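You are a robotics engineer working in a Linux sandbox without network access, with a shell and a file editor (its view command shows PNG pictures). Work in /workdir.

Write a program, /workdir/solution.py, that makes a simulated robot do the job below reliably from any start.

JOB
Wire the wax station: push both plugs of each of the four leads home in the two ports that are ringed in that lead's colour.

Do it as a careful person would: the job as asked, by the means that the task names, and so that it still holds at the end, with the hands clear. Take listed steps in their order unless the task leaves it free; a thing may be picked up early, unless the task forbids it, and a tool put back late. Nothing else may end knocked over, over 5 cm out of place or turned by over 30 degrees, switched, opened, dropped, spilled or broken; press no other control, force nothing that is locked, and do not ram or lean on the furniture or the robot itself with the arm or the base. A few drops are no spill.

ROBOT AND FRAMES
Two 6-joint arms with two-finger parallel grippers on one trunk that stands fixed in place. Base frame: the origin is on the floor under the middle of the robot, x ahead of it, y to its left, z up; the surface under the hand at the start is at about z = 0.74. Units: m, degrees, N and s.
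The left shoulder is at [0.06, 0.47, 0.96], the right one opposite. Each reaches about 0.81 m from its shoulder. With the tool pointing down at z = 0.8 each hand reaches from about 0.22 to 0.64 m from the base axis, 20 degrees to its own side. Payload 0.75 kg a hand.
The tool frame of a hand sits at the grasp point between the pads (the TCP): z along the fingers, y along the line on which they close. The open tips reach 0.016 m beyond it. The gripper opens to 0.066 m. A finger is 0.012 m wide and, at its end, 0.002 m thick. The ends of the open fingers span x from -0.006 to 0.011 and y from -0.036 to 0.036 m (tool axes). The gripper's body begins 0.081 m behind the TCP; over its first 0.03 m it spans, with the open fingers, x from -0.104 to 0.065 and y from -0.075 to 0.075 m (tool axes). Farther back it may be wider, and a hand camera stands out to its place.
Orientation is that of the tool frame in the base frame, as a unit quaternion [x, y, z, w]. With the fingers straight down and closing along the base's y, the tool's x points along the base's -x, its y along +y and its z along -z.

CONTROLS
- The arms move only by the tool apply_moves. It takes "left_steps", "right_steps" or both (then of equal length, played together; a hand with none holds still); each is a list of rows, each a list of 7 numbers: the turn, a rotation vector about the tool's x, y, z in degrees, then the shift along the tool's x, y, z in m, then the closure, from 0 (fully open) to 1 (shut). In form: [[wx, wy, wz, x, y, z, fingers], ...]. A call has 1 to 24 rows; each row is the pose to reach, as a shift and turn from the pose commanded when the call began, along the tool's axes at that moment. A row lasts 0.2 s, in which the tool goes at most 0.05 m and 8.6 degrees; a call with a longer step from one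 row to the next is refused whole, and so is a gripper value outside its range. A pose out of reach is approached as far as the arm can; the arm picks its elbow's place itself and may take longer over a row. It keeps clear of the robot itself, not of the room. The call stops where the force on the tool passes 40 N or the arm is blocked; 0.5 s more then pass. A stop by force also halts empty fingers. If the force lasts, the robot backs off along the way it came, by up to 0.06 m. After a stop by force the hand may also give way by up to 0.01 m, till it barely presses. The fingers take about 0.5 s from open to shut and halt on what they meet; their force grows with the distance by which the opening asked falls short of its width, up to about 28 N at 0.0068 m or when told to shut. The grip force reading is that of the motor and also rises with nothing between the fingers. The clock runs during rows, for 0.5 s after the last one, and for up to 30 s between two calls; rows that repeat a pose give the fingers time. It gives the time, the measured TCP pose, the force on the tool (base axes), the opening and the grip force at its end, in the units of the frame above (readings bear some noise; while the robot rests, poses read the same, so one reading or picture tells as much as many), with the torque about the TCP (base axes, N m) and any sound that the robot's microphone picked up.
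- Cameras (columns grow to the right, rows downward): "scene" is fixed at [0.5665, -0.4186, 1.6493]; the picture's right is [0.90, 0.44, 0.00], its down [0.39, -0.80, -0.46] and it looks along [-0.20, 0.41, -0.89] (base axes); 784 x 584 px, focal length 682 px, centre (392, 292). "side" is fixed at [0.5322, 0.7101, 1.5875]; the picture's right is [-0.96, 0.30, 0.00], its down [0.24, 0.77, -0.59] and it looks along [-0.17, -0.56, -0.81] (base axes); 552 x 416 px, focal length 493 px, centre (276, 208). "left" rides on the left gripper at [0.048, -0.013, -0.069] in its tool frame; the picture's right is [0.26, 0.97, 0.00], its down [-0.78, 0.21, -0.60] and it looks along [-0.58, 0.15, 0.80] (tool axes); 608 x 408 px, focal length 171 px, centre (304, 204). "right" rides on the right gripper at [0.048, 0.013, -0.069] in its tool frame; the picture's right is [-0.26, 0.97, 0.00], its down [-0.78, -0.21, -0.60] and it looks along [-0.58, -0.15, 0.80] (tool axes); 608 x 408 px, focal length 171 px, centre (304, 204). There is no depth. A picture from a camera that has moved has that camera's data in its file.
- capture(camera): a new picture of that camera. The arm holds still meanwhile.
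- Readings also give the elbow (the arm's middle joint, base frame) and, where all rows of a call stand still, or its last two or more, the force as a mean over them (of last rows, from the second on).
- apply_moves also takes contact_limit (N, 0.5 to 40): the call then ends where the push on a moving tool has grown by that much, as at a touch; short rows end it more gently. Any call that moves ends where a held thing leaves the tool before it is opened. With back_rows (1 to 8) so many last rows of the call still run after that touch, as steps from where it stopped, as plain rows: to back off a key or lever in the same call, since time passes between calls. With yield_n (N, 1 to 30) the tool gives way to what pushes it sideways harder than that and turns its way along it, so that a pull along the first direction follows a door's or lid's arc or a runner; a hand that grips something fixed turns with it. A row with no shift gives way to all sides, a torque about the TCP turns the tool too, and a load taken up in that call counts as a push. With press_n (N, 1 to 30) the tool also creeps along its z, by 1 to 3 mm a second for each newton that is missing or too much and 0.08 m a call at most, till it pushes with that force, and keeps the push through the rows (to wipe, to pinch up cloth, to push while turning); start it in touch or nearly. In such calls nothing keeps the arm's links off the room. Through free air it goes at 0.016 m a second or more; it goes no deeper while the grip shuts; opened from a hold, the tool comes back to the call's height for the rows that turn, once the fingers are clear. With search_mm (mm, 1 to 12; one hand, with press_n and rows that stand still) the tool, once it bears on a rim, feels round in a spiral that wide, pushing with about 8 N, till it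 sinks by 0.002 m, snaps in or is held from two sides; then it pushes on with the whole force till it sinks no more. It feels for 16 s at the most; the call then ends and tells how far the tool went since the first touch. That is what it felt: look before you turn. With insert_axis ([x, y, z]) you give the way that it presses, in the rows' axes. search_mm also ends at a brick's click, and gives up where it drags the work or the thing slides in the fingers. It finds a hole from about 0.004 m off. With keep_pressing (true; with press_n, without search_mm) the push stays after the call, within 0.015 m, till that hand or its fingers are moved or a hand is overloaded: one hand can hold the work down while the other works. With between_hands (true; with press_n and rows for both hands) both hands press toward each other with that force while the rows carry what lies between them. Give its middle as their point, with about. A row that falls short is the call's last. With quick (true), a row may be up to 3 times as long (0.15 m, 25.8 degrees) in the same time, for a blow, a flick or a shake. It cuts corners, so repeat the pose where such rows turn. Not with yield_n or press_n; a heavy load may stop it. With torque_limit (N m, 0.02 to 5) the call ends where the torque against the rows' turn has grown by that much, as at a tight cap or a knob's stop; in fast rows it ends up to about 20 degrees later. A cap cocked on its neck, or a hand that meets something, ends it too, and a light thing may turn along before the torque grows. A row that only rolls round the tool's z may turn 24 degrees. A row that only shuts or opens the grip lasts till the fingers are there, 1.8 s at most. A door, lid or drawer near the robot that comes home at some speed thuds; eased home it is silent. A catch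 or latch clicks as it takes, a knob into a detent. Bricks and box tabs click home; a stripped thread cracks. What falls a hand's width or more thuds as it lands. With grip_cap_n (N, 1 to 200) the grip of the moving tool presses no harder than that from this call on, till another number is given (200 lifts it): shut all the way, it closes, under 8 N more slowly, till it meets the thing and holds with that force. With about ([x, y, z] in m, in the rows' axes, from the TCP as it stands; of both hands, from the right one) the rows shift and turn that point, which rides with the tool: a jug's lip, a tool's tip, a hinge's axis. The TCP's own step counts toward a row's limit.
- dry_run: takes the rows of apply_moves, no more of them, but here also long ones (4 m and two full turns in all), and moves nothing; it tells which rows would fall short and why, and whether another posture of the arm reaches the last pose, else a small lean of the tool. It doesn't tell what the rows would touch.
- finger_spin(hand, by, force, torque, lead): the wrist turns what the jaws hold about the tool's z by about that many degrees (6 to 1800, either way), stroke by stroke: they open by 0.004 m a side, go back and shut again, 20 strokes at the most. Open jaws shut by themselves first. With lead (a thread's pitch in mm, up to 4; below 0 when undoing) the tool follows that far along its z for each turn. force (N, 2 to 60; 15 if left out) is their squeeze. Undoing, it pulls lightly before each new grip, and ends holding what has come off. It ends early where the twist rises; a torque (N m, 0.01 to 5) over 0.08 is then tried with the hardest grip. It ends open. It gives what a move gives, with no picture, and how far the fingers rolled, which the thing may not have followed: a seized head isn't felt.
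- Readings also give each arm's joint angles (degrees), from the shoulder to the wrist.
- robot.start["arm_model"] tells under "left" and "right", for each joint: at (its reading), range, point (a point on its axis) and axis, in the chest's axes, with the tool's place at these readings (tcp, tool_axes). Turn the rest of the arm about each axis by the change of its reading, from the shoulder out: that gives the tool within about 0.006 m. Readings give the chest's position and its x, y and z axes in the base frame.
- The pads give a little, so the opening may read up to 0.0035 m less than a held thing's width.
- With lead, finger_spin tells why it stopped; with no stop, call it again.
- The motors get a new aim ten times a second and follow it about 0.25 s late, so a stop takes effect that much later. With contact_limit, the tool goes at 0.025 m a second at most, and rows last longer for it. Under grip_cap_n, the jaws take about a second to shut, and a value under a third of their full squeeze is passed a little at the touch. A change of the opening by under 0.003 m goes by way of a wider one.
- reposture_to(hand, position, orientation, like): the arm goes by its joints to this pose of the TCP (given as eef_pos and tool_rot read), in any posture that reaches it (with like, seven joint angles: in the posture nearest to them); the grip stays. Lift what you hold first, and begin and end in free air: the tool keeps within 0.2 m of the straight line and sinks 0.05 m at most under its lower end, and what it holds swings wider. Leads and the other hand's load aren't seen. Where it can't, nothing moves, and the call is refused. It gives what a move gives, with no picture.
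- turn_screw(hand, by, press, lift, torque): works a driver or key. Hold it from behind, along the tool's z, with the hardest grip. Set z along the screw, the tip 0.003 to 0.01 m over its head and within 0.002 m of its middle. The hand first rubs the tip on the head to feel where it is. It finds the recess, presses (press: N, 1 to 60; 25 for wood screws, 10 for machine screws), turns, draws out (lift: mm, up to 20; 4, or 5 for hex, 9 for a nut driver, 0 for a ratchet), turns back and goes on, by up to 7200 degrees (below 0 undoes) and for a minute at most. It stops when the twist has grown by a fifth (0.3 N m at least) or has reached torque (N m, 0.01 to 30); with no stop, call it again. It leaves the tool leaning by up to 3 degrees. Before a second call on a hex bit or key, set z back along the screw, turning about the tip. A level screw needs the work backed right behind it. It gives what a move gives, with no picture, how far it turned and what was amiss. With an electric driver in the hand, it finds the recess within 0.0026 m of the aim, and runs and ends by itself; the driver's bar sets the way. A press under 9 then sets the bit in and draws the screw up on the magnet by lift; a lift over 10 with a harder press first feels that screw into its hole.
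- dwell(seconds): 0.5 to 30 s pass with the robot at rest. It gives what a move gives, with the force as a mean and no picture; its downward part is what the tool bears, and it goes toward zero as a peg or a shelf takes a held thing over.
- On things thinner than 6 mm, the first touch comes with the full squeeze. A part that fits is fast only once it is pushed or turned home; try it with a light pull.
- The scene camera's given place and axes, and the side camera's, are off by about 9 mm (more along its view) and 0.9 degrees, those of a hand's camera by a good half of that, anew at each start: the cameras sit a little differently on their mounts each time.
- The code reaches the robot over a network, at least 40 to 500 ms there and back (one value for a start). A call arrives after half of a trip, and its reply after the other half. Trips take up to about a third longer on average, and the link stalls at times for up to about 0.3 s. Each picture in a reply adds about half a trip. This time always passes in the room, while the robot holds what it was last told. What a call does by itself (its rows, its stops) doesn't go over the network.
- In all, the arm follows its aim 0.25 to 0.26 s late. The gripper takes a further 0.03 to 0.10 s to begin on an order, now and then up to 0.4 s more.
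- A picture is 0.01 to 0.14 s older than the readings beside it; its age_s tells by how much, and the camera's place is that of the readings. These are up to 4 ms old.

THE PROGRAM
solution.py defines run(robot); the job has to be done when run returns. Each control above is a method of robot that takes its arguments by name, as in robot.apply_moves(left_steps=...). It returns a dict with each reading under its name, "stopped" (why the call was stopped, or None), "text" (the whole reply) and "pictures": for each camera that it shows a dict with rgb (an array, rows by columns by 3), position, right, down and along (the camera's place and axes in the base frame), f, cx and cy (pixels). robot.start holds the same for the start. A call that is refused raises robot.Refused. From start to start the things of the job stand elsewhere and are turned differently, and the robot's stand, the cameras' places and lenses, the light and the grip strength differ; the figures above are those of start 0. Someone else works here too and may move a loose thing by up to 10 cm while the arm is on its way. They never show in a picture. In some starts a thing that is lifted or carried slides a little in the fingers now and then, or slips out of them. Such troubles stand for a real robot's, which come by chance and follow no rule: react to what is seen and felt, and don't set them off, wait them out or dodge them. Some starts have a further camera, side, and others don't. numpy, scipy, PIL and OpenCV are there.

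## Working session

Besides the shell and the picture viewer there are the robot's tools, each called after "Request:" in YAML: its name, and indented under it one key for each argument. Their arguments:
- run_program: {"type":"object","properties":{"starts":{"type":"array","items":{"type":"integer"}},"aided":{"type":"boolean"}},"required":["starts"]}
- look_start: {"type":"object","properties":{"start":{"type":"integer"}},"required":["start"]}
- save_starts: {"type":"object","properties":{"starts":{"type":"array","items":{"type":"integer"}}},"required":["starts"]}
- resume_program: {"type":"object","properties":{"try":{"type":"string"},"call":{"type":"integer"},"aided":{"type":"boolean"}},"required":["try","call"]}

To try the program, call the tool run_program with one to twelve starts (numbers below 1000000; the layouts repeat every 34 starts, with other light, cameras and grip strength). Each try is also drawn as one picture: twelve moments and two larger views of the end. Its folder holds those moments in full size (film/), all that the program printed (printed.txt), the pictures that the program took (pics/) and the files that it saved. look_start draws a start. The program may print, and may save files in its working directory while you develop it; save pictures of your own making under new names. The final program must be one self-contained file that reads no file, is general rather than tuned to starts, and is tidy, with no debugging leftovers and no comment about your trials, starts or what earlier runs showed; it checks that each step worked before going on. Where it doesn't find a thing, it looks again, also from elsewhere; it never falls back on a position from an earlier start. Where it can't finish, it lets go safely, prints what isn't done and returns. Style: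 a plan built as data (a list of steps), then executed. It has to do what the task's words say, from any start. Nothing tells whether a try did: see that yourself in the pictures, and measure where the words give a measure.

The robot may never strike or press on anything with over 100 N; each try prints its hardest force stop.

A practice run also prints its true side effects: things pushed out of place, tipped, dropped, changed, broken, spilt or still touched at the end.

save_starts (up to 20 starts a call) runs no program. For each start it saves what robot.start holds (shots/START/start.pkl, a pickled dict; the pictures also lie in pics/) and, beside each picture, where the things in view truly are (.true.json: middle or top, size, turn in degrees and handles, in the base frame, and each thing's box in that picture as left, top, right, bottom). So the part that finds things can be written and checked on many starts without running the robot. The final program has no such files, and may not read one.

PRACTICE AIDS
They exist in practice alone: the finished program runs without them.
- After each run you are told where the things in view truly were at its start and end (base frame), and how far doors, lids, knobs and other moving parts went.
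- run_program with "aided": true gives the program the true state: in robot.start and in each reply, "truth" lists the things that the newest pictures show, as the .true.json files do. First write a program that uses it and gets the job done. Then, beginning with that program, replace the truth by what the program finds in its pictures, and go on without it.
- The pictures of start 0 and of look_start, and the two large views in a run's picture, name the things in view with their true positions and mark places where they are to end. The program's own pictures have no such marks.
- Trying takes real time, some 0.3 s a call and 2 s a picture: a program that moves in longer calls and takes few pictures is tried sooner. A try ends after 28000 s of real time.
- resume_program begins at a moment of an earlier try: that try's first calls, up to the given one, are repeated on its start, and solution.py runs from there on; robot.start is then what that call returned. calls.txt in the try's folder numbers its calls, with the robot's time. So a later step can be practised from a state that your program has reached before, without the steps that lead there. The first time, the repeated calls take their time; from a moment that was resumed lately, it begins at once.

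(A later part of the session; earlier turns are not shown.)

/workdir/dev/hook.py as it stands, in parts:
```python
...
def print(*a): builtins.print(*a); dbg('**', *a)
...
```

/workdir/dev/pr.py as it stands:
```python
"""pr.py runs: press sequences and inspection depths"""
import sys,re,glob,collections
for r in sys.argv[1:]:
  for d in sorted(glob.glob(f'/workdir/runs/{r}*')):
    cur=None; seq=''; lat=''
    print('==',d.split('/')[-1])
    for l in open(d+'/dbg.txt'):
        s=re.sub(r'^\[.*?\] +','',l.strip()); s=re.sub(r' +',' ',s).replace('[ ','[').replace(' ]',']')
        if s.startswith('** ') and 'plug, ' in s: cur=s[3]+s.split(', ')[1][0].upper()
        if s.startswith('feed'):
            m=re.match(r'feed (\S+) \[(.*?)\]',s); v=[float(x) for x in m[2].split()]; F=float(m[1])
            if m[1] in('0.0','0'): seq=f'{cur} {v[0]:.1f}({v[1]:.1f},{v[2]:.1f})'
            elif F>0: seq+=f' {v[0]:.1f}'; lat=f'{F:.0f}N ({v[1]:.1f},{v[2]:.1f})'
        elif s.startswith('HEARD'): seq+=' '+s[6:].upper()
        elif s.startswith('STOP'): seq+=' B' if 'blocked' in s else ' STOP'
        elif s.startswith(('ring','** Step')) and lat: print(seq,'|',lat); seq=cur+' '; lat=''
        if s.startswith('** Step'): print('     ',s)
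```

```bash
cd /workdir && python3 dev/pr.py 020 | cut -c1-220
```

```text
== 020_start136
YL -12.9(0.1,-0.3) -10.7 -7.3 -5.6 -4.0 -1.8 SNAP 0.2 0.4 | 24N (1.0,1.3)
YL -12.0(0.6,-0.1) -10.7 | 4N (3.7,-2.5)
      ** Step 'seat' failed: the plug does not lie well in the fingers.
      ** Step 'grasp' failed: the fingers did not close on the plug alone.
YL -13.6(-0.4,-1.4) -13.4 -13.1 -12.9 | 12N (-0.3,-1.4)
YL -14.2(-0.3,-1.1) -13.2 -10.4 -6.8 -2.9 SNAP -0.1 0.6 | 20N (1.3,0.9)
BR -10.3(0.1,0.2) -9.4 -8.0 -6.9 -5.8 SNAP -2.9 -1.5 | 20N (0.2,0.7)
BR -9.3(-0.1,0.2) -8.9 -8.2 -7.2 -5.7 -3.7 SNAP -1.4 -1.3 | 24N (0.2,0.7)
RL -8.9(-1.2,0.3) -7.6 -6.0 -4.8 -4.0 SNAP -1.3 0.0 | 20N (0.9,1.1)
RL -8.9(0.7,0.3) -7.7 -5.9 -4.7 -3.8 SNAP 0.4 0.6 | 20N (1.4,0.8)
GR -10.7(0.3,0.2) -9.7 -9.1 -8.9 -7.3 -6.5 SNAP -3.6 -2.2 | 24N (0.6,1.7)
GR -10.1(0.0,0.5) -9.0 -8.2 -7.4 -6.4 -5.6 B SNAP -2.5 B -1.5 | 24N (-0.3,1.7)
== 020_start139
RL -8.8(0.3,0.6) -8.4 -7.4 -6.5 -5.2 -4.0 SNAP -0.2 0.3 | 24N (0.4,0.8)
YL -12.5(-0.4,-0.2) -12.0 -10.2 -6.6 -4.6 SNAP -0.1 0.3 | 20N (0.5,1.5)
RL -9.0(-0.5,0.7) -7.9 -6.5 -5.8 -4.7 -3.7 B SNAP -0.1 B 0.1 | 24N (0.8,1.7)
YL -12.8(-0.7,0.2) -10.8 -10.1 -6.9 -5.4 -3.9 SNAP -0.1 0.6 | 24N (0.5,1.8)
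BR -9.8(0.2,1.3) -8.9 -7.6 -7.0 -5.3 SNAP -1.4 -1.1 | 20N (1.7,3.6)
BR -9.8(0.4,-0.0) -8.9 -8.1 -6.8 -5.8 -5.1 -3.0 SNAP -0.8 -0.7 | 28N (1.8,0.8)
GR -10.2(0.9,0.6) -9.3 -8.5 -8.0 -7.2 -5.8 -4.9 -2.7 SNAP -1.2 -0.9 | 32N (2.2,2.5)
GR -10.4(-1.1,-0.0) -10.1 -9.8 -8.3 -6.9 -5.7 -4.9 B -2.5 B SNAP -0.6 B -0.7 | 32N (0.0,1.4)
== 020_start147
BR -9.9(0.2,-0.5) -8.7 -7.5 -7.0 -6.2 -4.8 SNAP -0.9 -0.1 | 24N (1.5,1.2)
BR -10.3(0.7,-0.4) -10.0 -9.4 -7.7 -6.9 -5.4 -4.7 B -2.1 B SNAP -1.1 B -1.1 | 32N (0.4,1.8)
GR -9.6(0.5,-0.4) -9.3 -6.9 -6.2 -5.7 -4.7 -4.0 -2.5 SNAP -1.2 -0.8 | 32N (2.2,2.7)
GR -10.5(0.3,-0.5) -10.0 -9.1 -7.9 -7.5 -5.4 B -5.0 B SNAP -2.2 B -1.3 | 28N (-0.4,1.0)
RL -9.0(-0.2,-0.1) -7.3 -5.6 -4.2 -3.2 -0.5 SNAP 1.2 1.3 | 24N (-0.1,1.0)
RL -8.6(-0.3,1.0) -7.2 -6.1 -4.9 -4.4 SNAP -0.6 0.9 | 20N (-0.1,0.9)
YL -12.3(-0.1,0.8) -10.8 -10.4 -8.7 -5.1 -2.9 SNAP 0.2 1.4 | 24N (0.1,0.9)
YL -12.1(0.3,0.0) -10.4 -9.5 -7.0 -5.2 -4.1 -3.2 SNAP -0.2 0.5 | 28N (0.1,1.6)
== 020_start149
YL -13.2(0.0,-0.3) -10.6 -9.6 -6.7 -4.9 -2.2 SNAP -0.1 0.0 | 24N (0.6,0.5)
YL -14.4(-1.3,-0.5) -13.2 -11.3 -7.7 -5.9 -2.5 SNAP -0.9 -0.9 | 24N (1.0,0.6)
RL -8.8(0.8,0.1) -6.8 -4.9 -3.3 -2.9 SNAP -0.7 0.6 | 20N (-0.0,1.6)
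RR -9.4(-0.1,-0.9) -8.2 -6.8 -5.1 -4.2 SNAP 0.0 0.2 | 20N (-0.8,-1.2)
BR -9.0(-0.2,-0.1) -7.1 -6.9 -6.3 -5.3 -4.3 SNAP -1.2 -0.2 | 24N (-0.6,1.7)
BR -9.1(-0.4,-0.6) -8.8 -8.7 -7.8 -5.1 -3.7 SNAP -0.3 0.2 | 24N (-0.9,2.3)
GR -9.5(0.6,0.0) -9.1 -8.6 -7.5 -5.8 -4.5 SNAP -1.1 0.2 | 24N (0.1,0.3)
GR -9.3(0.5,-0.5) -6.9 -6.1 -4.6 -3.4 -1.9 SNAP 0.8 1.3 | 24N (-0.9,1.2)
== 020_start151
YL -13.5(0.5,-0.4) -12.6 -11.6 -8.1 -5.7 SNAP -2.4 -1.0 | 20N (0.8,1.7)
BR -9.4(-0.4,-0.3) -9.0 -8.6 -7.0 -5.0 SNAP -1.3 0.1 | 20N (-1.4,1.7)
YL -13.0(0.5,0.1) -11.2 -9.3 -6.2 -4.0 -2.1 SNAP 0.9 1.0 | 24N (1.1,-0.1)
BR -8.7(0.2,-0.5) -7.9 -7.2 -5.4 -3.8 SNAP -0.1 0.1 | 20N (-1.1,-0.5)
GR -9.5(-0.3,0.2) -8.2 -7.2 -5.2 -4.4 -1.4 SNAP -0.3 -0.1 | 24N (-0.6,1.8)
GR -9.6(-0.2,0.1) -8.1 -5.4 -3.9 SNAP -0.1 -0.0 | 16N (-1.3,0.5)
RL -9.2(0.1,1.1) -8.6 -8.0 -7.5 -5.9 -4.0 SNAP -0.9 -0.7 | 24N (0.1,2.2)
RL -9.8(0.3,-0.0) -8.5 -7.5 -6.7 -5.3 SNAP -1.7 -1.3 | 20N (0.8,1.6)
== 020_start155
YL -13.1(-0.2,-0.1) -11.1 -10.0 -7.9 -5.3 -3.8 SNAP -1.5 -0.1 | 24N (-0.8,0.9)
YL -13.5(-0.6,0.9) -12.1 -12.0 -11.8 -7.7 -5.7 -5.2 -4.3 -3.5 B -3.1 | 36N (-0.5,3.0)
      ** Step 'inspect' failed: a yellow plug is loose.
YL  -5.2 -5.0 -4.6 -4.5 -2.3 SNAP -0.4 -0.2 | 24N (-1.0,0.9)
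RL -9.7(-0.6,-0.9) -8.7 -8.2 -7.2 -6.8 -4.7 -1.8 SNAP -0.4 -0.2 | 28N (-1.4,0.5)
RL -9.6(-0.4,0.5) -8.1 -7.2 -5.9 -4.8 -4.5 SNAP -0.3 -0.2 | 24N (-1.0,1.1)
BR -8.3(-0.7,0.3) -7.5 -6.2 -4.9 -3.6 -2.6 SNAP 1.3 1.6 | 24N (-0.3,0.9)
BR -8.4(1.0,-0.1) -8.0 -6.8 -5.4 -4.2 SNAP -0.1 0.5 | 20N (-0.0,1.3)
GR -9.6(-0.2,-0.5) -7.7 -6.7 -6.0 -3.8 -2.3 -0.7 SNAP 1.0 1.2 | 28N (0.5,2.2)
GR -9.6(1.1,-0.3) -8.2 -7.2 -5.8 -4.9 -3.8 SNAP 0.1 0.4 | 24N (0.3,0.6)
GR -9.8(0.3,0.5) -7.0 -5.8 -4.1 -2.9 SNAP 1.2 1.5 | 20N (-0.3,1.0)
== 020_start156
BR -9.0(-1.0,0.2) -8.5 -7.3 -6.1 -4.7 SNAP -0.6 -0.2 | 20N (-1.4,2.8)
BR -9.4(-0.3,0.3) -8.2 -7.3 -6.1 -5.0 SNAP -0.6 0.1 | 20N (-1.1,1.8)
YL -13.1(0.1,0.0) -11.4 -9.3 -6.9 -4.5 -3.3 SNAP -0.4 0.1 | 24N (0.7,1.3)
YL -13.8(-0.4,-0.8) -13.4 -13.1 -9.9 -6.4 -3.0 SNAP -0.7 -0.3 | 24N (0.4,1.0)
RL -9.5(0.5,-0.4) -8.9 -8.0 -6.9 -6.0 -3.2 SNAP -0.9 -0.7 | 24N (-0.2,2.3)
RL -9.6(0.8,0.0) -9.1 -7.6 -6.1 -5.2 -2.3 SNAP -0.2 -0.2 | 24N (0.9,0.4)
GR -9.0(-0.4,0.5) -8.3 -7.0 -6.6 -5.6 -3.1 SNAP -0.3 -0.1 | 24N (-0.3,2.3)
GL -8.8(0.7,-0.8) -7.1 -6.3 -5.6 -4.4 SNAP -0.0 0.3 | 20N (0.9,0.6)
== 020_start158
BR -9.0(-0.0,-0.6) -9.3 -8.3 -7.3 -5.8 -4.9 -2.5 B SNAP -0.8 B -0.8 | 28N (0.9,0.9)
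BL -8.4(0.0,-0.2) -7.1 -6.3 -5.4 -4.8 SNAP -0.8 -0.3 | 20N (1.0,2.0)
GR -9.5(1.3,0.1) -9.1 -8.3 -7.6 -5.7 -5.0 -2.6 SNAP -0.9 -0.7 | 28N (0.3,2.9)
GL -9.3(0.6,0.5) -8.8 -6.8 -5.7 -4.4 -3.8 SNAP 0.0 0.3 | 24N (0.9,1.2)
YL -13.3(-0.4,0.2) -13.1 -11.1 -8.5 -6.0 -5.2 -2.3 SNAP 0.1 0.3 | 28N (-0.2,1.8)
RL -9.2(0.2,0.2) -8.5 -8.0 -7.6 -6.6 -4.1 SNAP -0.3 0.8 | 24N (0.6,2.6)
RL -9.8(1.0,-0.5) -8.9 -8.4 -6.5 -4.7 SNAP -1.9 -0.5 | 20N (0.3,2.2)
YL -13.1(0.3,-0.2) -11.7 -10.4 -8.0 -5.7 -4.7 -3.3 SNAP -1.5 -0.3 | 28N (0.5,2.7)
      ** Step 'inspect' failed: a red plug is loose.
YL  -1.8 -1.8 -1.5 -1.1 -0.3 -0.2 -0.1 -0.2 -0.1 | 36N (0.0,0.5)
      ** Step 'inspect' failed: a green plug is loose.
RL  -1.7 -1.6 -1.4 -1.2 -1.2 STOP -1.1 -1.0 B -0.7 B 1.0 | 36N (0.1,4.1)
      ** Step 'inspect' failed: a green plug is loose.
GL  -2.3 -2.4 -1.7 -1.4 -1.4 -1.4 -1.3 B -1.4 B -1.4 | 36N (-0.2,0.7)
      ** Step 'inspect' failed: a green plug is loose.
GL  0.1 0.1 0.1 0.1 0.2 0.3 0.4 0.3 0.7 | 36N (1.0,0.7)
== 020_start159
RL -8.9(-0.1,0.7) -7.2 -7.1 -6.5 -4.9 -3.7 SNAP -0.9 0.4 | 24N (0.6,2.4)
RL -9.3(-0.4,0.5) -8.3 -7.8 -6.7 -4.9 SNAP -0.9 -0.2 | 20N (-0.4,2.3)
YL -13.3(0.2,-0.1) -11.3 -10.8 -7.7 -4.6 -3.7 -1.6 SNAP 0.5 0.7 | 28N (-0.3,1.5)
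YL -12.9(-0.4,-0.4) -10.6 -10.2 -8.9 -6.4 -4.5 SNAP -0.6 -0.2 | 24N (-0.2,1.0)
BR -9.7(0.8,0.5) -8.6 -8.2 -7.6 -5.4 -4.7 SNAP -1.4 -0.2 | 24N (0.0,0.9)
BL -9.0(-0.3,0.3) -8.1 -7.1 -6.1 -5.6 -4.3 SNAP -1.3 0.2 | 24N (0.1,1.9)
GR -9.1(-0.0,-0.4) -8.7 -8.6 -8.1 | 12N (0.1,-0.2)
GR -10.2(0.9,0.2) -9.4 -8.9 -7.8 -6.8 -5.3 -2.8 SNAP -0.7 -0.6 | 28N (0.2,0.6)
GL -9.6(-0.6,-0.1) -7.5 -6.6 -5.5 -4.5 -3.8 SNAP -0.8 0.5 | 24N (-0.2,1.4)
== 020_start160
BR -10.3(0.0,-0.2) -9.4 -8.8 -7.2 -6.7 SNAP -3.4 -1.9 | 20N (0.0,2.9)
BR -9.7(0.1,-0.5) -8.8 -8.1 -6.8 -5.7 -4.8 SNAP -0.8 -0.6 | 24N (0.7,0.7)
YL -13.0(-0.2,0.1) -10.7 -9.3 -7.8 -4.1 -1.2 SNAP 1.4 1.5 | 24N (1.8,0.8)
YL -12.9(-0.4,-0.0) -10.4 -8.3 -4.8 -3.2 SNAP -0.0 1.6 | 20N (1.8,0.8)
RL -10.1(-0.3,0.6) -7.7 -7.0 -5.5 -3.8 -2.6 SNAP 1.2 1.8 | 24N (1.1,2.2)
RL -8.6(0.5,0.3) -7.3 -5.4 -4.3 SNAP -0.3 1.0 | 16N (2.0,0.2)
GR -9.6(0.6,0.1) -8.9 -7.8 -6.5 -5.1 -3.7 SNAP -0.7 -0.7 | 24N (1.2,0.3)
GR -9.6(0.2,0.5) -8.3 -7.8 -6.6 -4.8 -2.3 B SNAP -0.5 B -0.5 | 24N (-0.0,0.2)
== 020_start166
YL -13.9(-0.2,-0.9) -13.1 -11.1 -7.5 -5.8 -3.6 SNAP -0.7 -0.6 | 24N (0.7,1.0)
YL -12.9(-0.9,0.1) -11.1 -9.7 -6.8 -4.9 SNAP -1.2 -0.0 | 20N (1.0,0.3)
BR -9.1(-0.4,-0.0) -8.2 -7.7 -6.4 -5.0 -3.9 SNAP -0.2 0.0 | 24N (-0.5,1.8)
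BR -9.2(0.1,-0.0) -7.9 -6.8 -5.8 -4.6 SNAP -1.2 0.1 | 20N (-0.5,0.4)
RR -9.4(0.5,-0.0) -7.8 -6.5 -5.4 -4.0 SNAP -0.6 0.3 | 20N (-0.9,0.7)
RL -9.5(0.3,-0.2) -8.6 -8.2 -7.2 -5.6 -4.6 SNAP -1.0 -0.6 | 24N (0.3,1.2)
GR -9.8(0.6,-0.2) -7.9 -6.4 -5.6 -4.5 -2.8 SNAP 0.4 0.6 | 24N (-0.4,1.5)
GR -9.1(-0.4,-0.1) -8.1 -7.4 -6.2 -5.1 -3.9 B SNAP -0.5 B 0.5 | 24N (-0.9,1.0)
== 020_start167
BR -9.6(0.1,-0.1) -9.1 -7.5 -7.2 -5.2 -3.2 SNAP -0.6 -0.3 | 24N (-0.1,1.2)
BR -9.7(0.5,0.3) -8.8 -7.8 -7.2 -5.3 -2.3 SNAP 0.1 0.2 | 24N (-0.0,0.2)
YL -13.4(-0.5,-0.5) -12.3 -9.5 -5.8 -4.0 -2.3 SNAP 0.4 1.5 | 24N (0.1,1.2)
YL -13.5(-0.4,-0.6) -12.3 -9.2 -5.9 -4.4 -3.3 SNAP 0.3 2.0 | 24N (0.1,1.5)
RL -9.2(0.3,0.3) -6.8 -5.3 -4.3 -3.6 SNAP -0.3 1.0 | 20N (-0.2,1.1)
RR -9.0(0.4,0.6) -6.8 -6.0 -4.7 -3.6 SNAP 0.4 1.3 | 20N (-0.9,2.0)
GR -9.3(-0.2,0.5) -7.3 -6.1 -5.0 -3.8 -2.9 -0.9 SNAP 1.2 1.4 | 28N (0.4,1.8)
GR -8.8(0.1,0.4) -7.4 -7.0 -5.3 -4.2 -3.0 SNAP 0.2 0.3 | 24N (-0.6,0.9)
```

View /workdir/runs/020_start158/film.png

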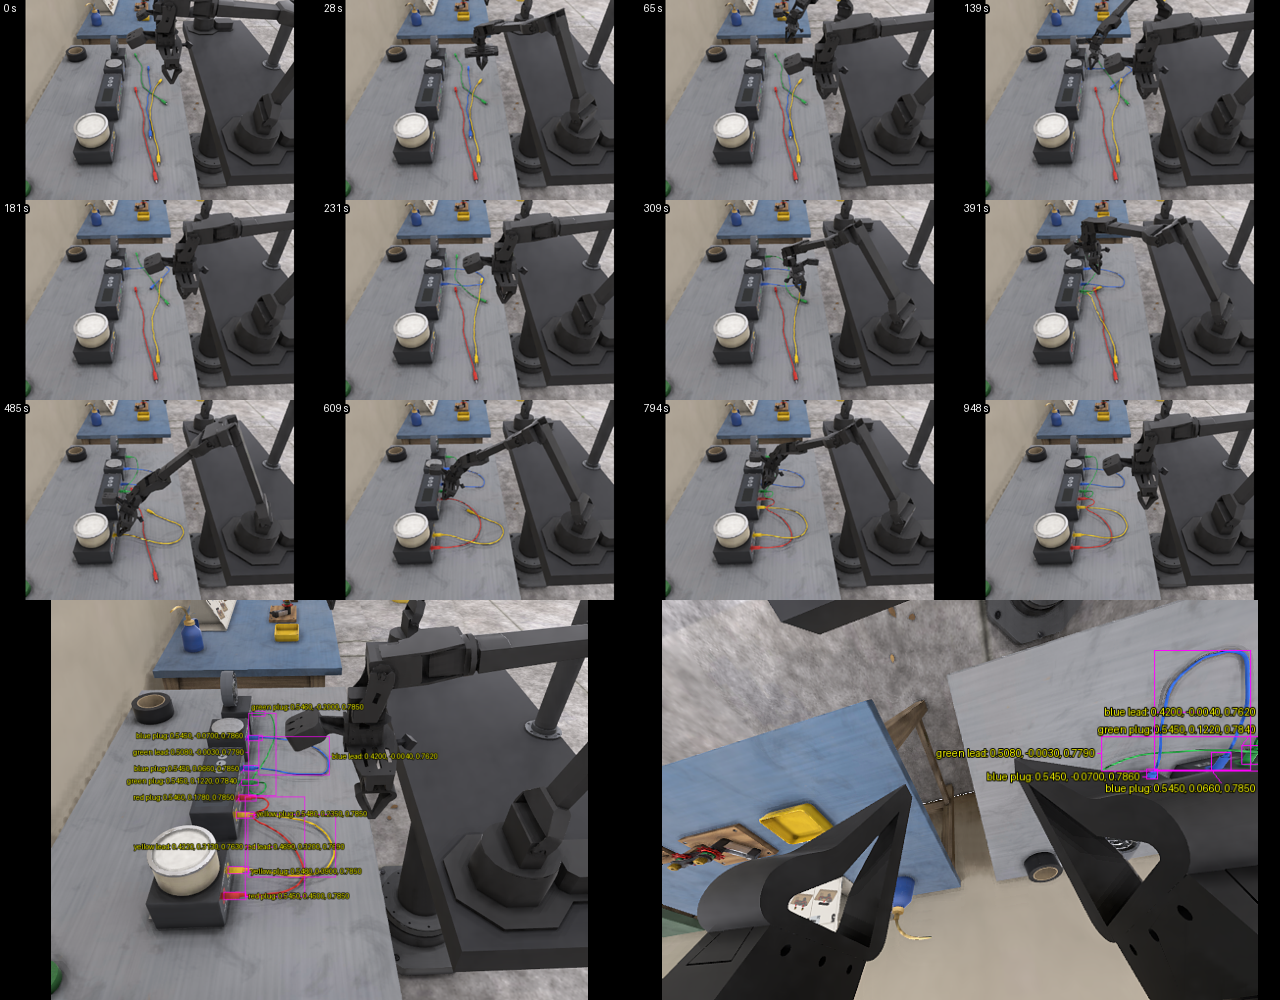

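```bash
cd /workdir && python3 dev/br.py 020_start158 | cut -c1-330 | head -150; ls runs/020_start158/film
```

```text
[0 t0 p0] PLAN 
[33 t69 p16] red [560.2 447.7 784.7] -0.3 4
[33 t69 p16] yellow [559.9 387.5 784.7] -0.3 5
[33 t69 p16] yellow [559.1 231. 784.8] -0.3 8
[33 t69 p16] red [558.9 174.8 784.9] -0.4 8
[33 t69 p16] green [558.5 118.7 785.] -0.4 9
[33 t69 p16] blue [558.2 62.7 785.1] -0.3 10
[33 t69 p16] blue [557.5 -73.1 785.1] -0.3 10
[33 t69 p16] green [556.7 -203.2 785.3] -0.3 9
[33 t69 p16] [0.8 -0.3 0.4 -3. -0.5 0.8] [5.7 -1.7 -5.8] [0.1 -0.7 0.]
[33 t69 p16] [-0.7 -0. -0.1 1.3 1.8 -3.2] [4.9 -0.4 -3.1] [-0.5 -0.1 -0.1]
[33 t69 p16] PLAN  g[506, -286, 746]-75 b[427, -132, 746]-90 r[493, 61, 746]-80 y[364, -6, 746]-116 y[392, 477, 746]89 b[421, 355, 746]91 r[406, 546, 746]99 g[354, 160, 746]128
[33 t69 p16] MOVE cost 0.95 b[427, -132, 746]-90 port y -0.073 hold [0.9 0. 12.2] tilt 22 roll 0 gap 0.024 seat 15 tail b[421, 355, 746]91 crowd 0.00
      right hand: seat it.
      p17 fit [2.6 -1.4 0.5] p0.3 y-1.0 s0.96 S down [1. 1.3 2.3] gap 11.6
[41 t130 p17] towed to [259. -414. 820.] tail b[360, 61, 746]78?
      p18 fit [-1.7 -0.2 0.3] p0.3 y-0.4 s0.68 ring[0.2 0.] S 0:-18.7(-0.0,-0.7) 0:-15.0(0.1,0.1) 0:-12.1(-0.4,-0.2) 0:-9.0(-0.0,-0.6) 4:-9.3(1.1,0.2) 8:-8.3 12:-7.3 16:-5.8 20:-4.9 24:-2.5 BLK SNAP 28:-0.8 BLK 28:-0.8 ring[0.2 -0.1]
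      p19 fit [1.4 -0.1 0.2] p-1.3 y1.2 s0.78 (review)
[63 t171 p20] PLAN  g[340, 169, 745]113 b[409, 45, 745]60 y[359, -10, 746]-101 r[493, 61, 746]-80 g[506, -286, 746]-75? y[392, 477, 746]89? r[406, 546, 746]99?
[63 t171 p20] MOVE cost 1.14 b[409, 45, 745]60 port y 0.063 hold [2.2 0. 14.6] tilt 30 roll -15 gap 0.024 seat -10 tail None crowd 0.00
      left hand: seat it.
      p21 fit [-0.4 0.5 0.6] p-0.3 y0.5 s0.98 S down [-0.6 0. 3.9] gap 11.7
      p22 fit [-1.9 0. -0.] p0.3 y-0.3 s0.70 ring[0.4 -0.3] S 0:-18.5(0.6,0.3) 0:-15.1(-0.1,1.0) 0:-12.5(1.6,-0.5) 0:-8.4(0.0,-0.2) 4:-7.1(-0.1,0.1) 8:-6.3 12:-5.4 16:-4.8 SNAP 20:-0.8 20:-0.3 ring[0.6 -0.1]
      p23 fit [1.2 0.1 0.2] p-1.7 y-0.4 s0.76 (review)
[91 t234 p24] PLAN  g[497, -271, 746]-88 g[340, 169, 745]113? y[359, -10, 746]-101? r[493, 61, 746]-80? y[392, 477, 746]89? r[406, 546, 746]99?
[91 t234 p24] MOVE cost 0.51 g[497, -271, 746]-88 port y -0.203 hold [2.2 0. 14.6] tilt 30 roll 15 gap 0.024 seat 0 tail None crowd 0.00
      right hand: seat it.
      p25 fit [2.1 0.4 1.] p-0.3 y0.4 s0.96 S down [-1.1 -1. 3.7] gap 11.4
      p26 fit [-2.7 -0.1 -0.4] p0.1 y-0.7 s0.79 ring[0.3 0.4] S 0:-17.9(0.4,0.3) 0:-15.1(0.7,0.3) 0:-12.6(-0.7,-0.2) 0:-9.5(1.3,0.1) 4:-9.1(1.1,0.3) 8:-8.3 12:-7.6 16:-5.7 20:-5.0 24:-2.6 SNAP 28:-0.9 28:-0.7 ring[0.1 0.3]
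      p27 fit [1.2 -0.2 0.2] p-1.8 y0.6 s0.79 (review)
[121 t298 p28] PLAN  g[354, 155, 745]148 y[356, -14, 745]-101 r[493, 61, 746]-80? y[392, 477, 746]89? r[406, 546, 746]99?
[121 t298 p28] MOVE cost 0.74 g[354, 155, 745]148 port y 0.119 hold [1.7 0. 13.8] tilt 30 roll -8 gap 0.024 seat 0 tail None crowd 0.00
      left hand: seat it.
      p29 fit [1.3 0.5 0.6] p-0.6 y0.2 s0.92 S down [-1. -0.9 3.] gap 11.6
      p30 fit [-1.4 0.1 0.4] p0.1 y0.3 s0.83 ring[0.4 0.1] S 0:-18.6(0.4,-0.0) 0:-15.4(1.2,0.7) 0:-11.5(-0.3,0.6) 0:-9.3(0.6,0.5) 4:-8.8(0.7,0.6) 8:-6.8 12:-5.7 16:-4.4 20:-3.8 SNAP 24:0.0 24:0.3 ring[0.3 0.2]
      p31 fit [1. 0.4 0.2] p-0.6 y-0.6 s0.81 (review) (review)
[153 t374 p33] PLAN  y[401, 480, 745]97 r[405, 546, 745]100 r[493, 61, 746]-80?
[168 t416 p40] PLAN  y[474, 53, 746]-129 y[401, 481, 746]97 r[404, 547, 745]100 r[495, 63, 746]-76
[168 t416 p40] MOVE cost 0.92 y[401, 481, 746]97 port y 0.387 hold [-1.4 0. 14.3] tilt 30 roll 0 gap 0.019 seat 15 tail y[474, 53, 746]-129! crowd 0.01
      left hand: seat it.
      p41 fit [-0.1 0.4 0.8] p-0.1 y0.1 s0.97 S down [-0.1 0.1 2.2] gap 11.3
[177 t455 p41] towed to [255. 647. 898.] tail y[412, 226, 746]-70?
      p42 fit [-1.2 0.2 1.] p1.3 y0.3 s0.83 ring[0.2 0.5] S 0:-21.3(1.5,0.4) 0:-18.7(1.1,1.1) 0:-15.2(0.1,-0.1) 0:-13.3(-0.4,0.2) 4:-13.1(-0.4,0.3) 8:-11.1 12:-8.5 16:-6.0 20:-5.2 24:-2.3 SNAP 28:0.1 28:0.3 ring[0.4 0.5]
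      p43 fit [0.8 0.1 0.3] p-0.4 y-0.3 s0.83 (review) (review)
[201 t503 p45] PLAN  r[404, 546, 746]100 y[422, 224, 745]-38 r[512, 63, 745]-78
[201 t503 p45] MOVE cost 0.20 r[404, 546, 746]100 port y 0.447 hold [1.2 0. 12.8] tilt 30 roll 0 gap 0.024 seat -25 tail r[512, 63, 745]-78! crowd 0.00
      left hand: seat it.
      p46 fit [-0.1 0.4 1.1] p-0.0 y0.1 s0.97 S down [2.3 -0.4 1.8] gap 11.4
[209 t535 p46] towed to [286. 649. 817.] tail r[462, 196, 745]-69?
      p47 fit [-0.5 -0.1 1.1] p5.1 y-1.3 s0.78 ring[0.4 0.6] S 0:-18.7(-0.8,-0.2) 0:-15.2(-0.7,1.1) 0:-12.3(-0.4,0.1) 0:-9.2(0.2,0.2) 4:-8.5(0.5,0.5) 8:-8.0 12:-7.6 16:-6.6 20:-4.1 SNAP 24:-0.3 24:0.8 ring[0.4 0.3]
      p48 fit [1.1 -0. 0.3] p-1.2 y0.4 s0.73 (review)
[229 t570 p49] PLAN  r[471, 187, 745]-44 y[421, 223, 746]-37
[229 t570 p49] MOVE cost 0.57 r[471, 187, 745]-44 port y 0.175 hold [2.2 0. 14.6] tilt 30 roll -15 gap 0.024 seat 0 tail None crowd 0.00
      left hand: seat it.
      p50 fit [0. -0.2 0.5] p0.4 y-0.5 s0.98 S down [3. 0.2 4.1] gap 11.8
      p51 fit [0.8 -0.1 1.] p1.0 y0.4 s0.85 ring[0.4 0.1] S 0:-18.8(0.7,-0.7) 0:-14.4(0.6,0.7) 0:-11.7(0.6,-0.1) 0:-9.8(1.0,-0.5) 4:-8.9(0.3,0.2) 8:-8.4 12:-6.5 16:-4.7 SNAP 20:-1.9 20:-0.5 ring[0.3 0.3]
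      p52 fit [1.1 0.6 0.3] p-2.0 y-1.3 s0.77 (review)
[256 t624 p53] PLAN  y[421, 223, 746]-36
[256 t624 p53] MOVE cost 3.19 y[421, 223, 746]-36 port y 0.231 hold [2.2 0. 14.6] tilt 30 roll -15 gap 0.024 seat 5 tail None crowd 0.14
      left hand: seat it.
      p54 fit [0. 0.2 0.3] p0.3 y-0.2 s0.58 S down [3.3 -0.2 3.8] gap 11.7
      p55 fit [1.2 -0. 0.5] p-0.7 y-0.4 s0.66 ring[0.4 0.] S 0:-21.7(1.1,-0.3) 0:-19.0(0.6,0.3) 0:-15.2(1.1,-0.1) 0:-13.1(0.3,-0.2) 4:-11.7(-0.3,0.9) 8:-10.4 12:-8.0 16:-5.7 20:-4.7 24:-3.3 SNAP 28:-1.5 28:-0.3 ring[0.3 0.]
      p56 fit [-0.1 0.3 0.2] p0.1 y-1.1 s0.77
[283 t678 p56] PLAN 
      ring[0 0.3]
      p57 fit [0.3 0. 0.3] p-0.3 y0.2 s0.79 ring[0.3 0.8]
      p58 fit [0.5 0. 0.2] p0.0 y-0.1 s0.83 ring[0.2 0.2]
      p59 fit [-0. 0.3 0.3] p0.6 y-0.8 s0.83 ring[0.3 -0.]
      p60 fit [-0.7 0.1 0.2] p0.3 y-0.6 s0.81
[292 t699 p60] ** Step 'inspect' failed: a red plug is loose.
[292 t699 p60] PLAN 
[292 t699 p60] MOVE cost 0.00 r[545, 175, 785]-0 port y 0.175 hold [1.2 0. 12.8] tilt 30 roll 0 gap 0.024 seat 0 tail None crowd 0.00
      left hand: seat it. ring[0.3 0.1]
      p61 fit [-0.7 0.3 0.2] p0.2 y-0.5 s0.84 S down [-1.9 -0.2 0.2] gap 11.5 4:-1.8(0.1,0.6) 8:-1.8 12:-1.5 16:-1.1 20:-0.3 24:-0.2 28:-0.1 32:-0.2 36:-0.1 ring[0.4 0.]
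      p62 fit [0.8 -0. 0.2] p-1.1 y0.1 s0.81
[311 t731 p62] PLAN 
      ring[0 0.4]
      p63 fit [0.3 0. 0.2] p-0.3 y0.1 s0.79 ring[0.1 0.6]
      p64 fit [0.3 -0. 0.3] p0.3 y-0.2 s0.83 ring[0.3 0.3]
      p65 fit [0.1 0.3 0.2] p0.3 y-0.7 s0.83 ring[0.4 0.2]
      p66 fit [0.6 -0.1 0.2] p-0.3 y0.0 s0.84 ring[0.4 0.1]
      p67 fit [-0.2 0.9 0.3] p0.3 y-2.4 s0.74
[322 t756 p67] ** Step 'inspect' failed: a green plug is loose.
[322 t756 p67] PLAN 
[322 t756 p67] MOVE cost 0.00 g[545, 119, 785]-0 port y 0.119 hold [1.2 0. 12.8] tilt 30 roll 0 gap 0.024 seat 0 tail None crowd 0.20
      left hand: seat it. ring[0.5 0.]
      p68 fit [-0.2 0.8 0.3] p-0.0 y-2.3 s0.77 S down [0. -0. 1.5] gap 11.9 4:-1.7(0.8,0.8) 8:-1.6 12:-1.4 16:-1.2 20:-1.2 STOP stopped in row 3 (left hand): the force on the tool passed its limit a 24:-1.1 28:-1.0 BLK 32:-0.7 BLK 36:1.0 ring[0.6 0.]
      p69 fit [-1.2 -0.1 -0.1] p1.4 y0.9 s0.73
[341 t790 p69] ** Step 'inspect' failed: a green plug is loose.
[341 t790 p69] PLAN 
[341 t790 p69] MOVE cost 0.00 g[545, 119, 785]-0 port y 0.119 hold [1.2 0. 12.8] tilt 30 roll 0 gap 0.024 seat 0 tail None crowd 0.20
      left hand: seat it. ring[0.6 0.3]
      p70 fit [-1.4 -0.1 0.] p1.7 y0.7 s0.76 S down [-0.3 1. -0.1] gap 13.1 4:-2.3(0.3,0.6) 8:-2.4 12:-1.7 16:-1.4 20:-1.4 24:-1.4 28:-1.3 BLK 32:-1.4 BLK 36:-1.4 ring[0.3 0.3]
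      p71 fit [-0.8 -0.8 -0.1] p1.7 y2.6 s0.76
[360 t823 p71] PLAN 
      ring[0.3 0.5]
      p72 fit [0.3 0. 0.3] p0.0 y-0.2 s0.76 ring[0.1 0.7]
      p73 fit [0.4 0.1 0.3] p0.4 y-0.3 s0.82 ring[0.3 0.2]
      p74 fit [-0. 0.2 0.2] p0.3 y-0.8 s0.86 ring[0.4 0.4]
      p75 fit [0.7 -0. 0.2] p-0.6 y0.2 s0.85 ring[0.5 0.2]
      p76 fit [-0.8 -0.8 -0.] p1.8 y2.5 s0.75 ring[0.6 0.2]
      p77 fit [0.6 0.3 0.1] p-0.6 y-0.4 s0.84 ring[0.1 0.3]
      p78 fit [1.3 0.2 0.2] p-1.5 y-0.9 s0.79 ring[0.1 0.4]
      p79 fit [-0.9 1.2 -0.1] p0.5 y-3.4 s0.83
[378 t864 p79] ** Step 'inspect' failed: a green plug is loose.
[378 t864 p79] PLAN 
[378 t864 p79] MOVE cost 0.00 g[543, -203, 785]-0 port y -0.203 hold [1.2 0. 12.8] tilt 30 roll 0 gap 0.024 seat 0 tail None crowd 0.00
      right hand: seat it. ring[0.1 0.3]
      p80 fit [-0.6 1.2 -0.] p-0.1 y-3.6 s0.84 S down [1.1 -0.5 0.6] gap 11.3 4:0.1(1.7,0.3) 8:0.1 12:0.1 16:0.1 20:0.2 24:0.3 28:0.4 32:0.3 36:0.7 ring[0.3 0.5]
      p81 fit [0.8 0.1 0.1] p-0.1 y-0.5 s0.81
[398 t898 p81] PLAN 
      ring[0.2 0.5]
      p82 fit [0.8 0.1 0.2] p-0.7 y-0.5 s0.88 ring[0 0.2]
      p83 fit [1. 0.3 0.2] p-1.3 y-0.8 s0.79 ring[0.3 0.1]
      p84 fit [0.4 0.3 0.2] p-0.1 y-0.5 s0.85 ring[0.3 0.2]
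      p85 fit [-0.8 -0.7 -0.] p1.4 y2.6 s0.70 ring[0.1 0.2]
      p86 fit [0.6 0.1 0.2] p-0.5 y0.1 s0.83 ring[0.4 0.4]
      p87 fit [-0. 0.3 0.3] p0.4 y-0.8 s0.84 ring[0.2 0.5]
      p88 fit [0.4 0. 0.2] p0.1 y0.0 s0.82 ring[0.1 0.5]
      p89 fit [0.5 0.1 0.3] p-0.6 y0.4 s0.78
[416 t940 p89] PLAN 
[419 t948 p89] ** Done: all eight plugs are home.
[419 t948 p89] END real 1599 cpu 159
     
00_0s.png
01_28s.png
02_65s.png
03_139s.png
04_181s.png
05_231s.png
06_309s.png
07_391s.png
08_485s.png
09_609s.png
10_794s.png
11_948s.png
```

```bash
cd /workdir && cat dev/lg.py | head -30; python3 dev/lg.py 020_start158 1.0 2 - 31 56 67 69 85 89
```

```text
"""lg.py run scale ncol crop(x0,y0,x1,y1|-) picture numbers..."""
exec(open('/workdir/dev/lib.py').read())
L=load(sys.argv[1]); sc=float(sys.argv[2]); nc=int(sys.argv[3]); crop=sys.argv[4]; ims=[]
idx=[k for a in sys.argv[5:] for k in (range(int(a.split('-')[0]),int(a.split('-')[1])+1) if '-' in a else [int(a)])]
for i in idx:
    n=L['P'][i][0]; im=pic(L,i)['rgb'][:,:,::-1]
    im=im[::-1,::-1] if n in('left','right') else cv2.resize(im,(608,408))
    if crop!='-': x0,y0,x1,y1=map(int,crop.split(',')); im=im[y0:y1,x0:x1]
    im=cv2.resize(im,None,fx=sc,fy=sc,interpolation=cv2.INTER_CUBIC if sc>1 else cv2.INTER_AREA)
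    cv2.putText(im,str(i),(5,20),0,0.7,(0,255,255),2); ims.append(im)
sheet(ims,nc)
```

View /workdir/dev/a.png

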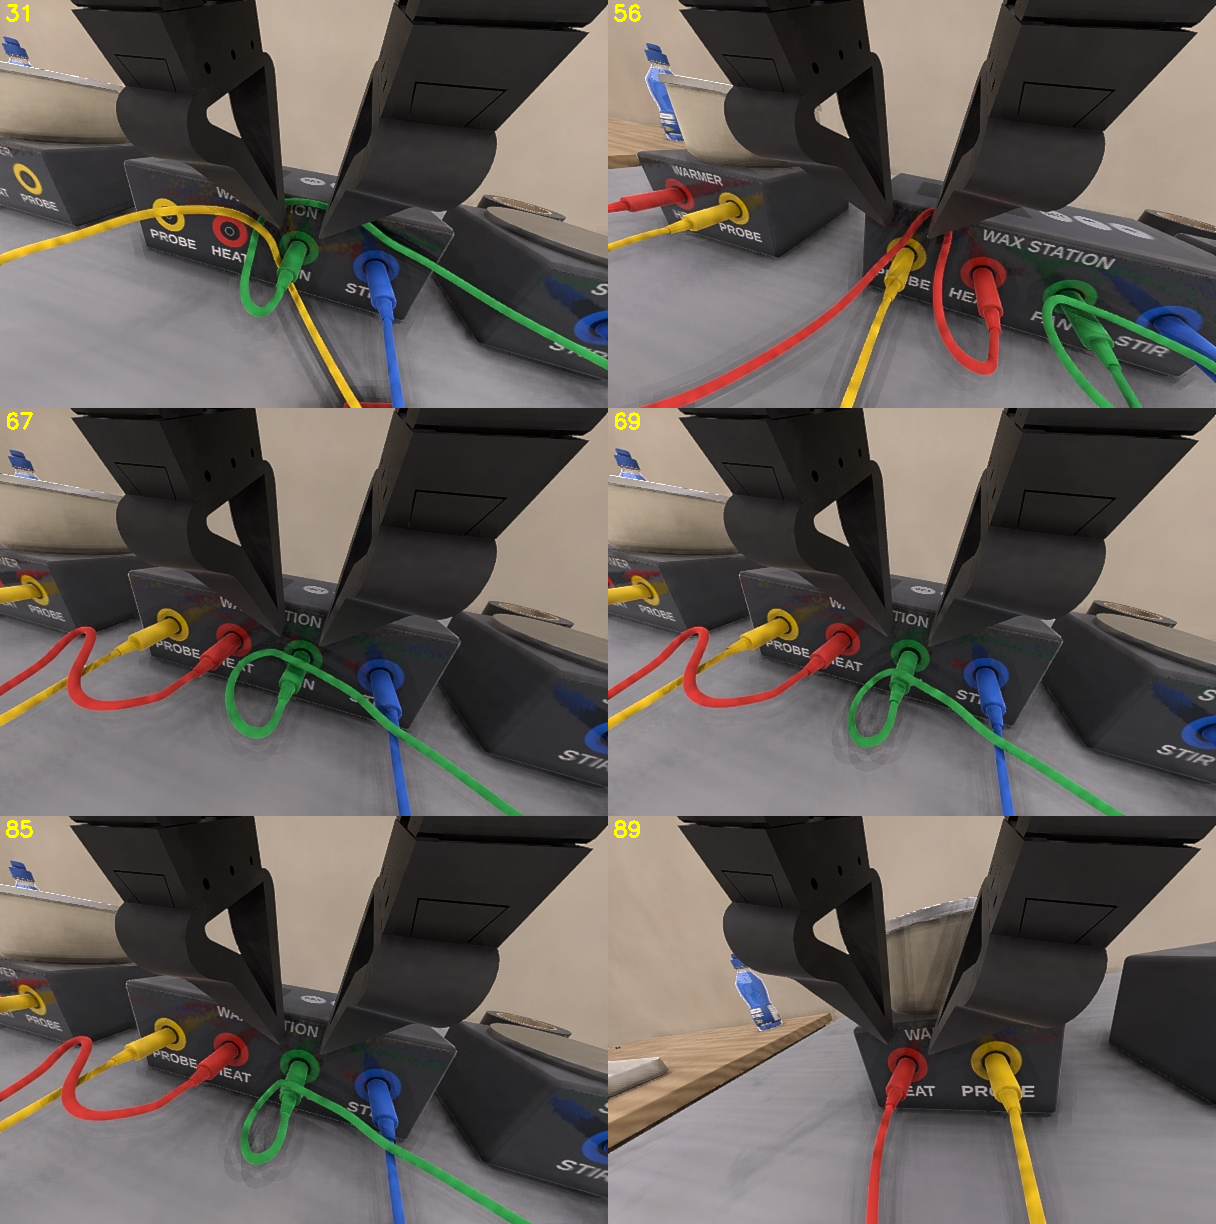

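```bash
cd /workdir && cat dev/ins.py; for r in 016 017 018 020; do python3 dev/ins.py $r; done > /tmp/ins.txt; python3 - <<'E'
import re,numpy as np
first=[];last=[]
for l in open('/tmp/ins.txt'):
    name,rest=l.split(' ',1)
    for p in rest.split('|'):
        v=[float(x.split('/')[0]) for x in p.split()[1:]]
        if len(v)==2: first.append(v[0]); last.append(v[1])
        if len(v)>=2 and (v[-1]<=-0.75 or len(v)>2): print(name,p.strip())
first=np.array(first); last=np.array(last)
print(len(first),first.mean(),first.std(),last.mean(),last.std())
for t in (0.5,0.6,0.7,0.8,0.9,1.0): print(t,(first<-t).mean(),(last<-t).mean())
E
```

```text
exec(open('/workdir/dev/lib.py').read())
for r in sys.argv[1:]:
  for d in sorted(glob.glob(f'/workdir/runs/{r}*')):
    L=pickle.load(open(d+'/log.pkl','rb')); out={}
    for f in L['fits']:
        g=Plug('',*f['guess']); 
        if f['multi'] and abs(g.axes[2,2]-1)<1e-9 and g.centre[2]>0.775:
            p=Plug('',*f['fit']); front=p.centre+PLUG_HALF*p.axes[:,0]; dep=(front-g.centre)@g.axes[:,0]-PLUG_HALF-0.001
            out.setdefault((f['colour'][0],round(g.centre[1]*12)),[]).append(f"{dep*1000:.1f}/{f['share']:.1f}")
    print(d.split('/')[-1],' | '.join(k[0]+' '+' '.join(v) for k,v in out.items()))
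016_start10 y -4.4/0.8 -4.6/0.8 -0.9/0.8 -1.2/0.8
016_start10 g -3.6/0.8 -3.7/0.8 0.2/0.8
016_start11 b -0.2/0.7 -0.9/0.7
016_start13 y -0.0/0.8 -2.1/0.8 -2.2/0.8 -0.1/0.8 -0.0/0.8
016_start13 g -0.1/0.9 -1.0/0.7
016_start13 y -0.2/0.8 -3.1/0.8 -3.1/0.8 -0.1/0.9
016_start13 b -1.0/0.0 -0.2/0.6 -0.2/0.6
016_start13 r -0.6/0.8 -0.6/0.9 -0.4/0.8
016_start14 b -0.1/0.8 -0.9/0.8 -0.9/0.9
016_start14 b -0.1/0.7 -1.2/0.8 -1.5/0.8 -0.7/0.8
016_start14 y -0.5/0.8 -0.9/0.8
016_start14 y -1.1/0.8 -1.0/0.9
016_start14 g -0.6/0.7 -0.8/0.7
016_start15 y -0.3/0.7 -0.1/0.8 -0.2/0.8
016_start15 y -0.4/0.8 -1.1/0.8 -1.0/0.8 -0.3/0.8
016_start17 b -0.0/0.6 -0.4/0.6 -0.4/0.6
016_start17 b 0.1/0.6 -1.4/0.7 -1.4/0.8 -0.5/0.6
016_start21 y -0.5/0.8 -0.3/0.8 -0.4/0.9 -0.3/0.9 -0.3/0.9
016_start21 y -0.2/0.9 -0.3/0.9 -0.5/0.9 -0.6/0.9 -0.5/0.9
016_start21 b -0.4/0.8 -1.2/0.9 -1.1/0.9 -0.4/0.8 -0.4/0.8 -0.5/0.8
016_start21 b -0.1/0.8 -0.5/0.9 -0.3/0.8 -0.3/0.8
016_start21 g -0.2/0.9 -2.6/0.8 -2.5/0.9 -0.1/0.9 -1.5/0.8 -1.6/0.9 0.0/0.9 -0.1/0.9
016_start21 g -0.1/0.7 -1.0/0.0 -0.2/0.8 -3.5/0.9 -3.5/0.8 -0.2/0.8
016_start21 r -0.5/0.8 -1.7/0.8 -1.5/0.8 -0.1/0.8 -0.2/0.9 0.1/0.8 -0.1/0.8 0.1/0.8 -0.1/0.8
016_start21 r -1.0/0.0 -1.0/0.0 -1.0/0.0 -2.2/0.5 -1.7/0.5 -3.4/0.6 -3.2/0.5 0.3/0.6 -3.0/0.1 -0.3/0.9 -0.3/0.8 -0.4/0.8
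016_start28 y -0.3/0.8 -1.6/0.8 -1.7/0.8 -0.1/0.8
016_start28 y -0.1/0.8 -0.8/0.8
016_start28 r -0.1/0.7 -2.7/0.8 -2.5/0.8 -1.2/0.9 -1.0/0.8
016_start28 r 0.3/0.6 -0.1/0.6 -0.1/0.7
016_start28 b -0.2/0.8 -0.6/0.8 -0.6/0.8
016_start28 b -0.1/0.8 -0.1/0.8 -0.2/0.9
016_start28 g 0.2/0.7 -0.2/0.7 -0.2/0.7
016_start29 y 0.1/0.9 -0.3/0.9 -0.2/0.8 -0.2/0.9
016_start29 y -0.0/0.9 -0.6/0.9 -0.5/0.9 -0.7/0.9
016_start29 r -0.5/0.8 -1.0/0.8 -1.3/0.9 -1.3/0.9 -0.4/0.9
016_start29 r 0.1/0.8 -2.5/0.8 -2.5/0.8 0.1/0.8 -0.0/0.8
016_start29 b -0.1/0.8 -0.2/0.9 -0.4/0.8
016_start29 b -0.3/0.8 -0.3/0.8 -0.2/0.8
016_start29 g 0.2/0.8 -0.0/0.8 0.0/0.9
016_start8 b -1.1/0.7 -1.0/0.7
016_start8 r -0.7/0.7 -0.8/0.7
016_start8 g -1.6/0.7 -1.5/0.7 -0.7/0.6
016_start9 b -0.1/0.8 -0.8/0.8
017_start10 r 0.1/0.6 -1.0/0.8
017_start10 b -0.4/0.8 -0.8/0.8
017_start10 y -5.7/0.8 -5.8/0.9 -0.4/0.9 -0.5/0.8
017_start10 g -4.9/0.9 -5.3/0.8 0.4/0.9 0.3/0.8
017_start11 b 0.4/0.7 0.2/0.6 0.1/0.6 -0.3/0.7
017_start18 y -0.5/0.8 -1.0/0.8
017_start19 r -0.3/0.6 -1.4/0.7 -1.3/0.7 -0.2/0.6
017_start21 b -1.1/0.9 -0.8/0.8
018_start105 r -0.6/0.8 -0.8/0.8
018_start24 r 0.1/0.6 -2.9/0.8 -2.9/0.8 -0.1/0.6 -0.2/0.7
018_start24 r -0.3/0.7 -0.8/0.8 -0.9/0.8
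018_start24 g -0.3/0.8 -1.9/0.8 -1.5/0.8 -0.6/0.7
018_start24 y 0.1/0.7 -0.1/0.7 -0.3/0.7
018_start24 y -0.1/0.7 -0.3/0.8 -0.2/0.8
018_start26 r -0.7/0.8 -0.9/0.8
018_start30 y 0.1/0.8 -0.5/0.8 -0.4/0.8 -0.4/0.9
018_start30 r 0.3/0.8 0.6/0.0 0.3/0.8 -0.0/0.8
018_start30 y -0.2/0.9 -0.0/0.8 -0.3/0.8 -0.3/0.8
018_start30 r -0.2/0.8 9.6/0.1 -0.0/0.8 -0.2/0.8 -0.3/0.8
018_start30 b -0.3/0.8 -0.4/0.8 -0.5/0.8 -0.4/0.8 -0.4/0.9
018_start30 g -0.2/0.8 -0.5/0.8 -1.4/0.8 -1.1/0.8 -0.5/0.8 -0.4/0.8
018_start30 g 0.2/0.8 -1.7/0.6 -2.1/0.6 -0.5/0.6 -0.8/0.7 -1.0/0.7
018_start30 b 0.1/0.8 -1.1/0.8 -1.3/0.8 -1.3/0.8 -0.8/0.9
020_start136 y -0.6/0.8 -0.8/0.9
020_start139 r -0.8/0.8 -0.8/0.8
020_start147 g -0.6/0.8 -1.0/0.8
020_start155 y -5.6/0.8 -5.1/0.8 -0.5/0.8 -0.3/0.9
020_start155 g -0.1/0.6 0.0/0.6 -0.2/0.7 -0.2/0.6
020_start158 b 0.3/0.8 0.3/0.8 0.0/0.8
020_start158 b 0.1/0.8 -0.4/0.8 -0.6/0.8
020_start158 g 0.2/0.8 -1.9/0.8 -1.6/0.8 -0.2/0.8 -0.2/0.9
020_start158 g -0.0/0.8 -1.2/0.7 -1.3/0.8 -2.2/0.7 -2.4/0.8 -1.8/0.8 -1.8/0.8 -1.8/0.7
020_start158 y -0.2/0.8 -0.5/0.8 -0.7/0.8 -0.6/0.8 -0.6/0.8
020_start158 r 0.1/0.7 -0.7/0.8 -0.7/0.8 -0.7/0.8 -0.5/0.8
020_start158 r 0.1/0.8 -1.7/0.8 -1.7/0.8 -0.2/0.8 -0.4/0.8 -0.3/0.8 -0.4/0.8
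020_start158 y -1.1/0.8 -1.0/0.8 -0.9/0.8 -1.0/0.9 -1.0/0.8
299 -0.11036789297658862 0.2787805476566608 -0.30802675585284284 0.2662808120312665
0.5 0.06020066889632107 0.16387959866220736
0.6 0.043478260869565216 0.10702341137123746
0.7 0.026755852842809364 0.06020066889632107
0.8 0.016722408026755852 0.030100334448160536
0.9 0.013377926421404682 0.020066889632107024
1.0 0.013377926421404682 0.0
```

```bash
cd /workdir && python3 dev/lg.py 020_start147 3.0 4 250,190,350,320 56-63
```

```text
(no output)
```

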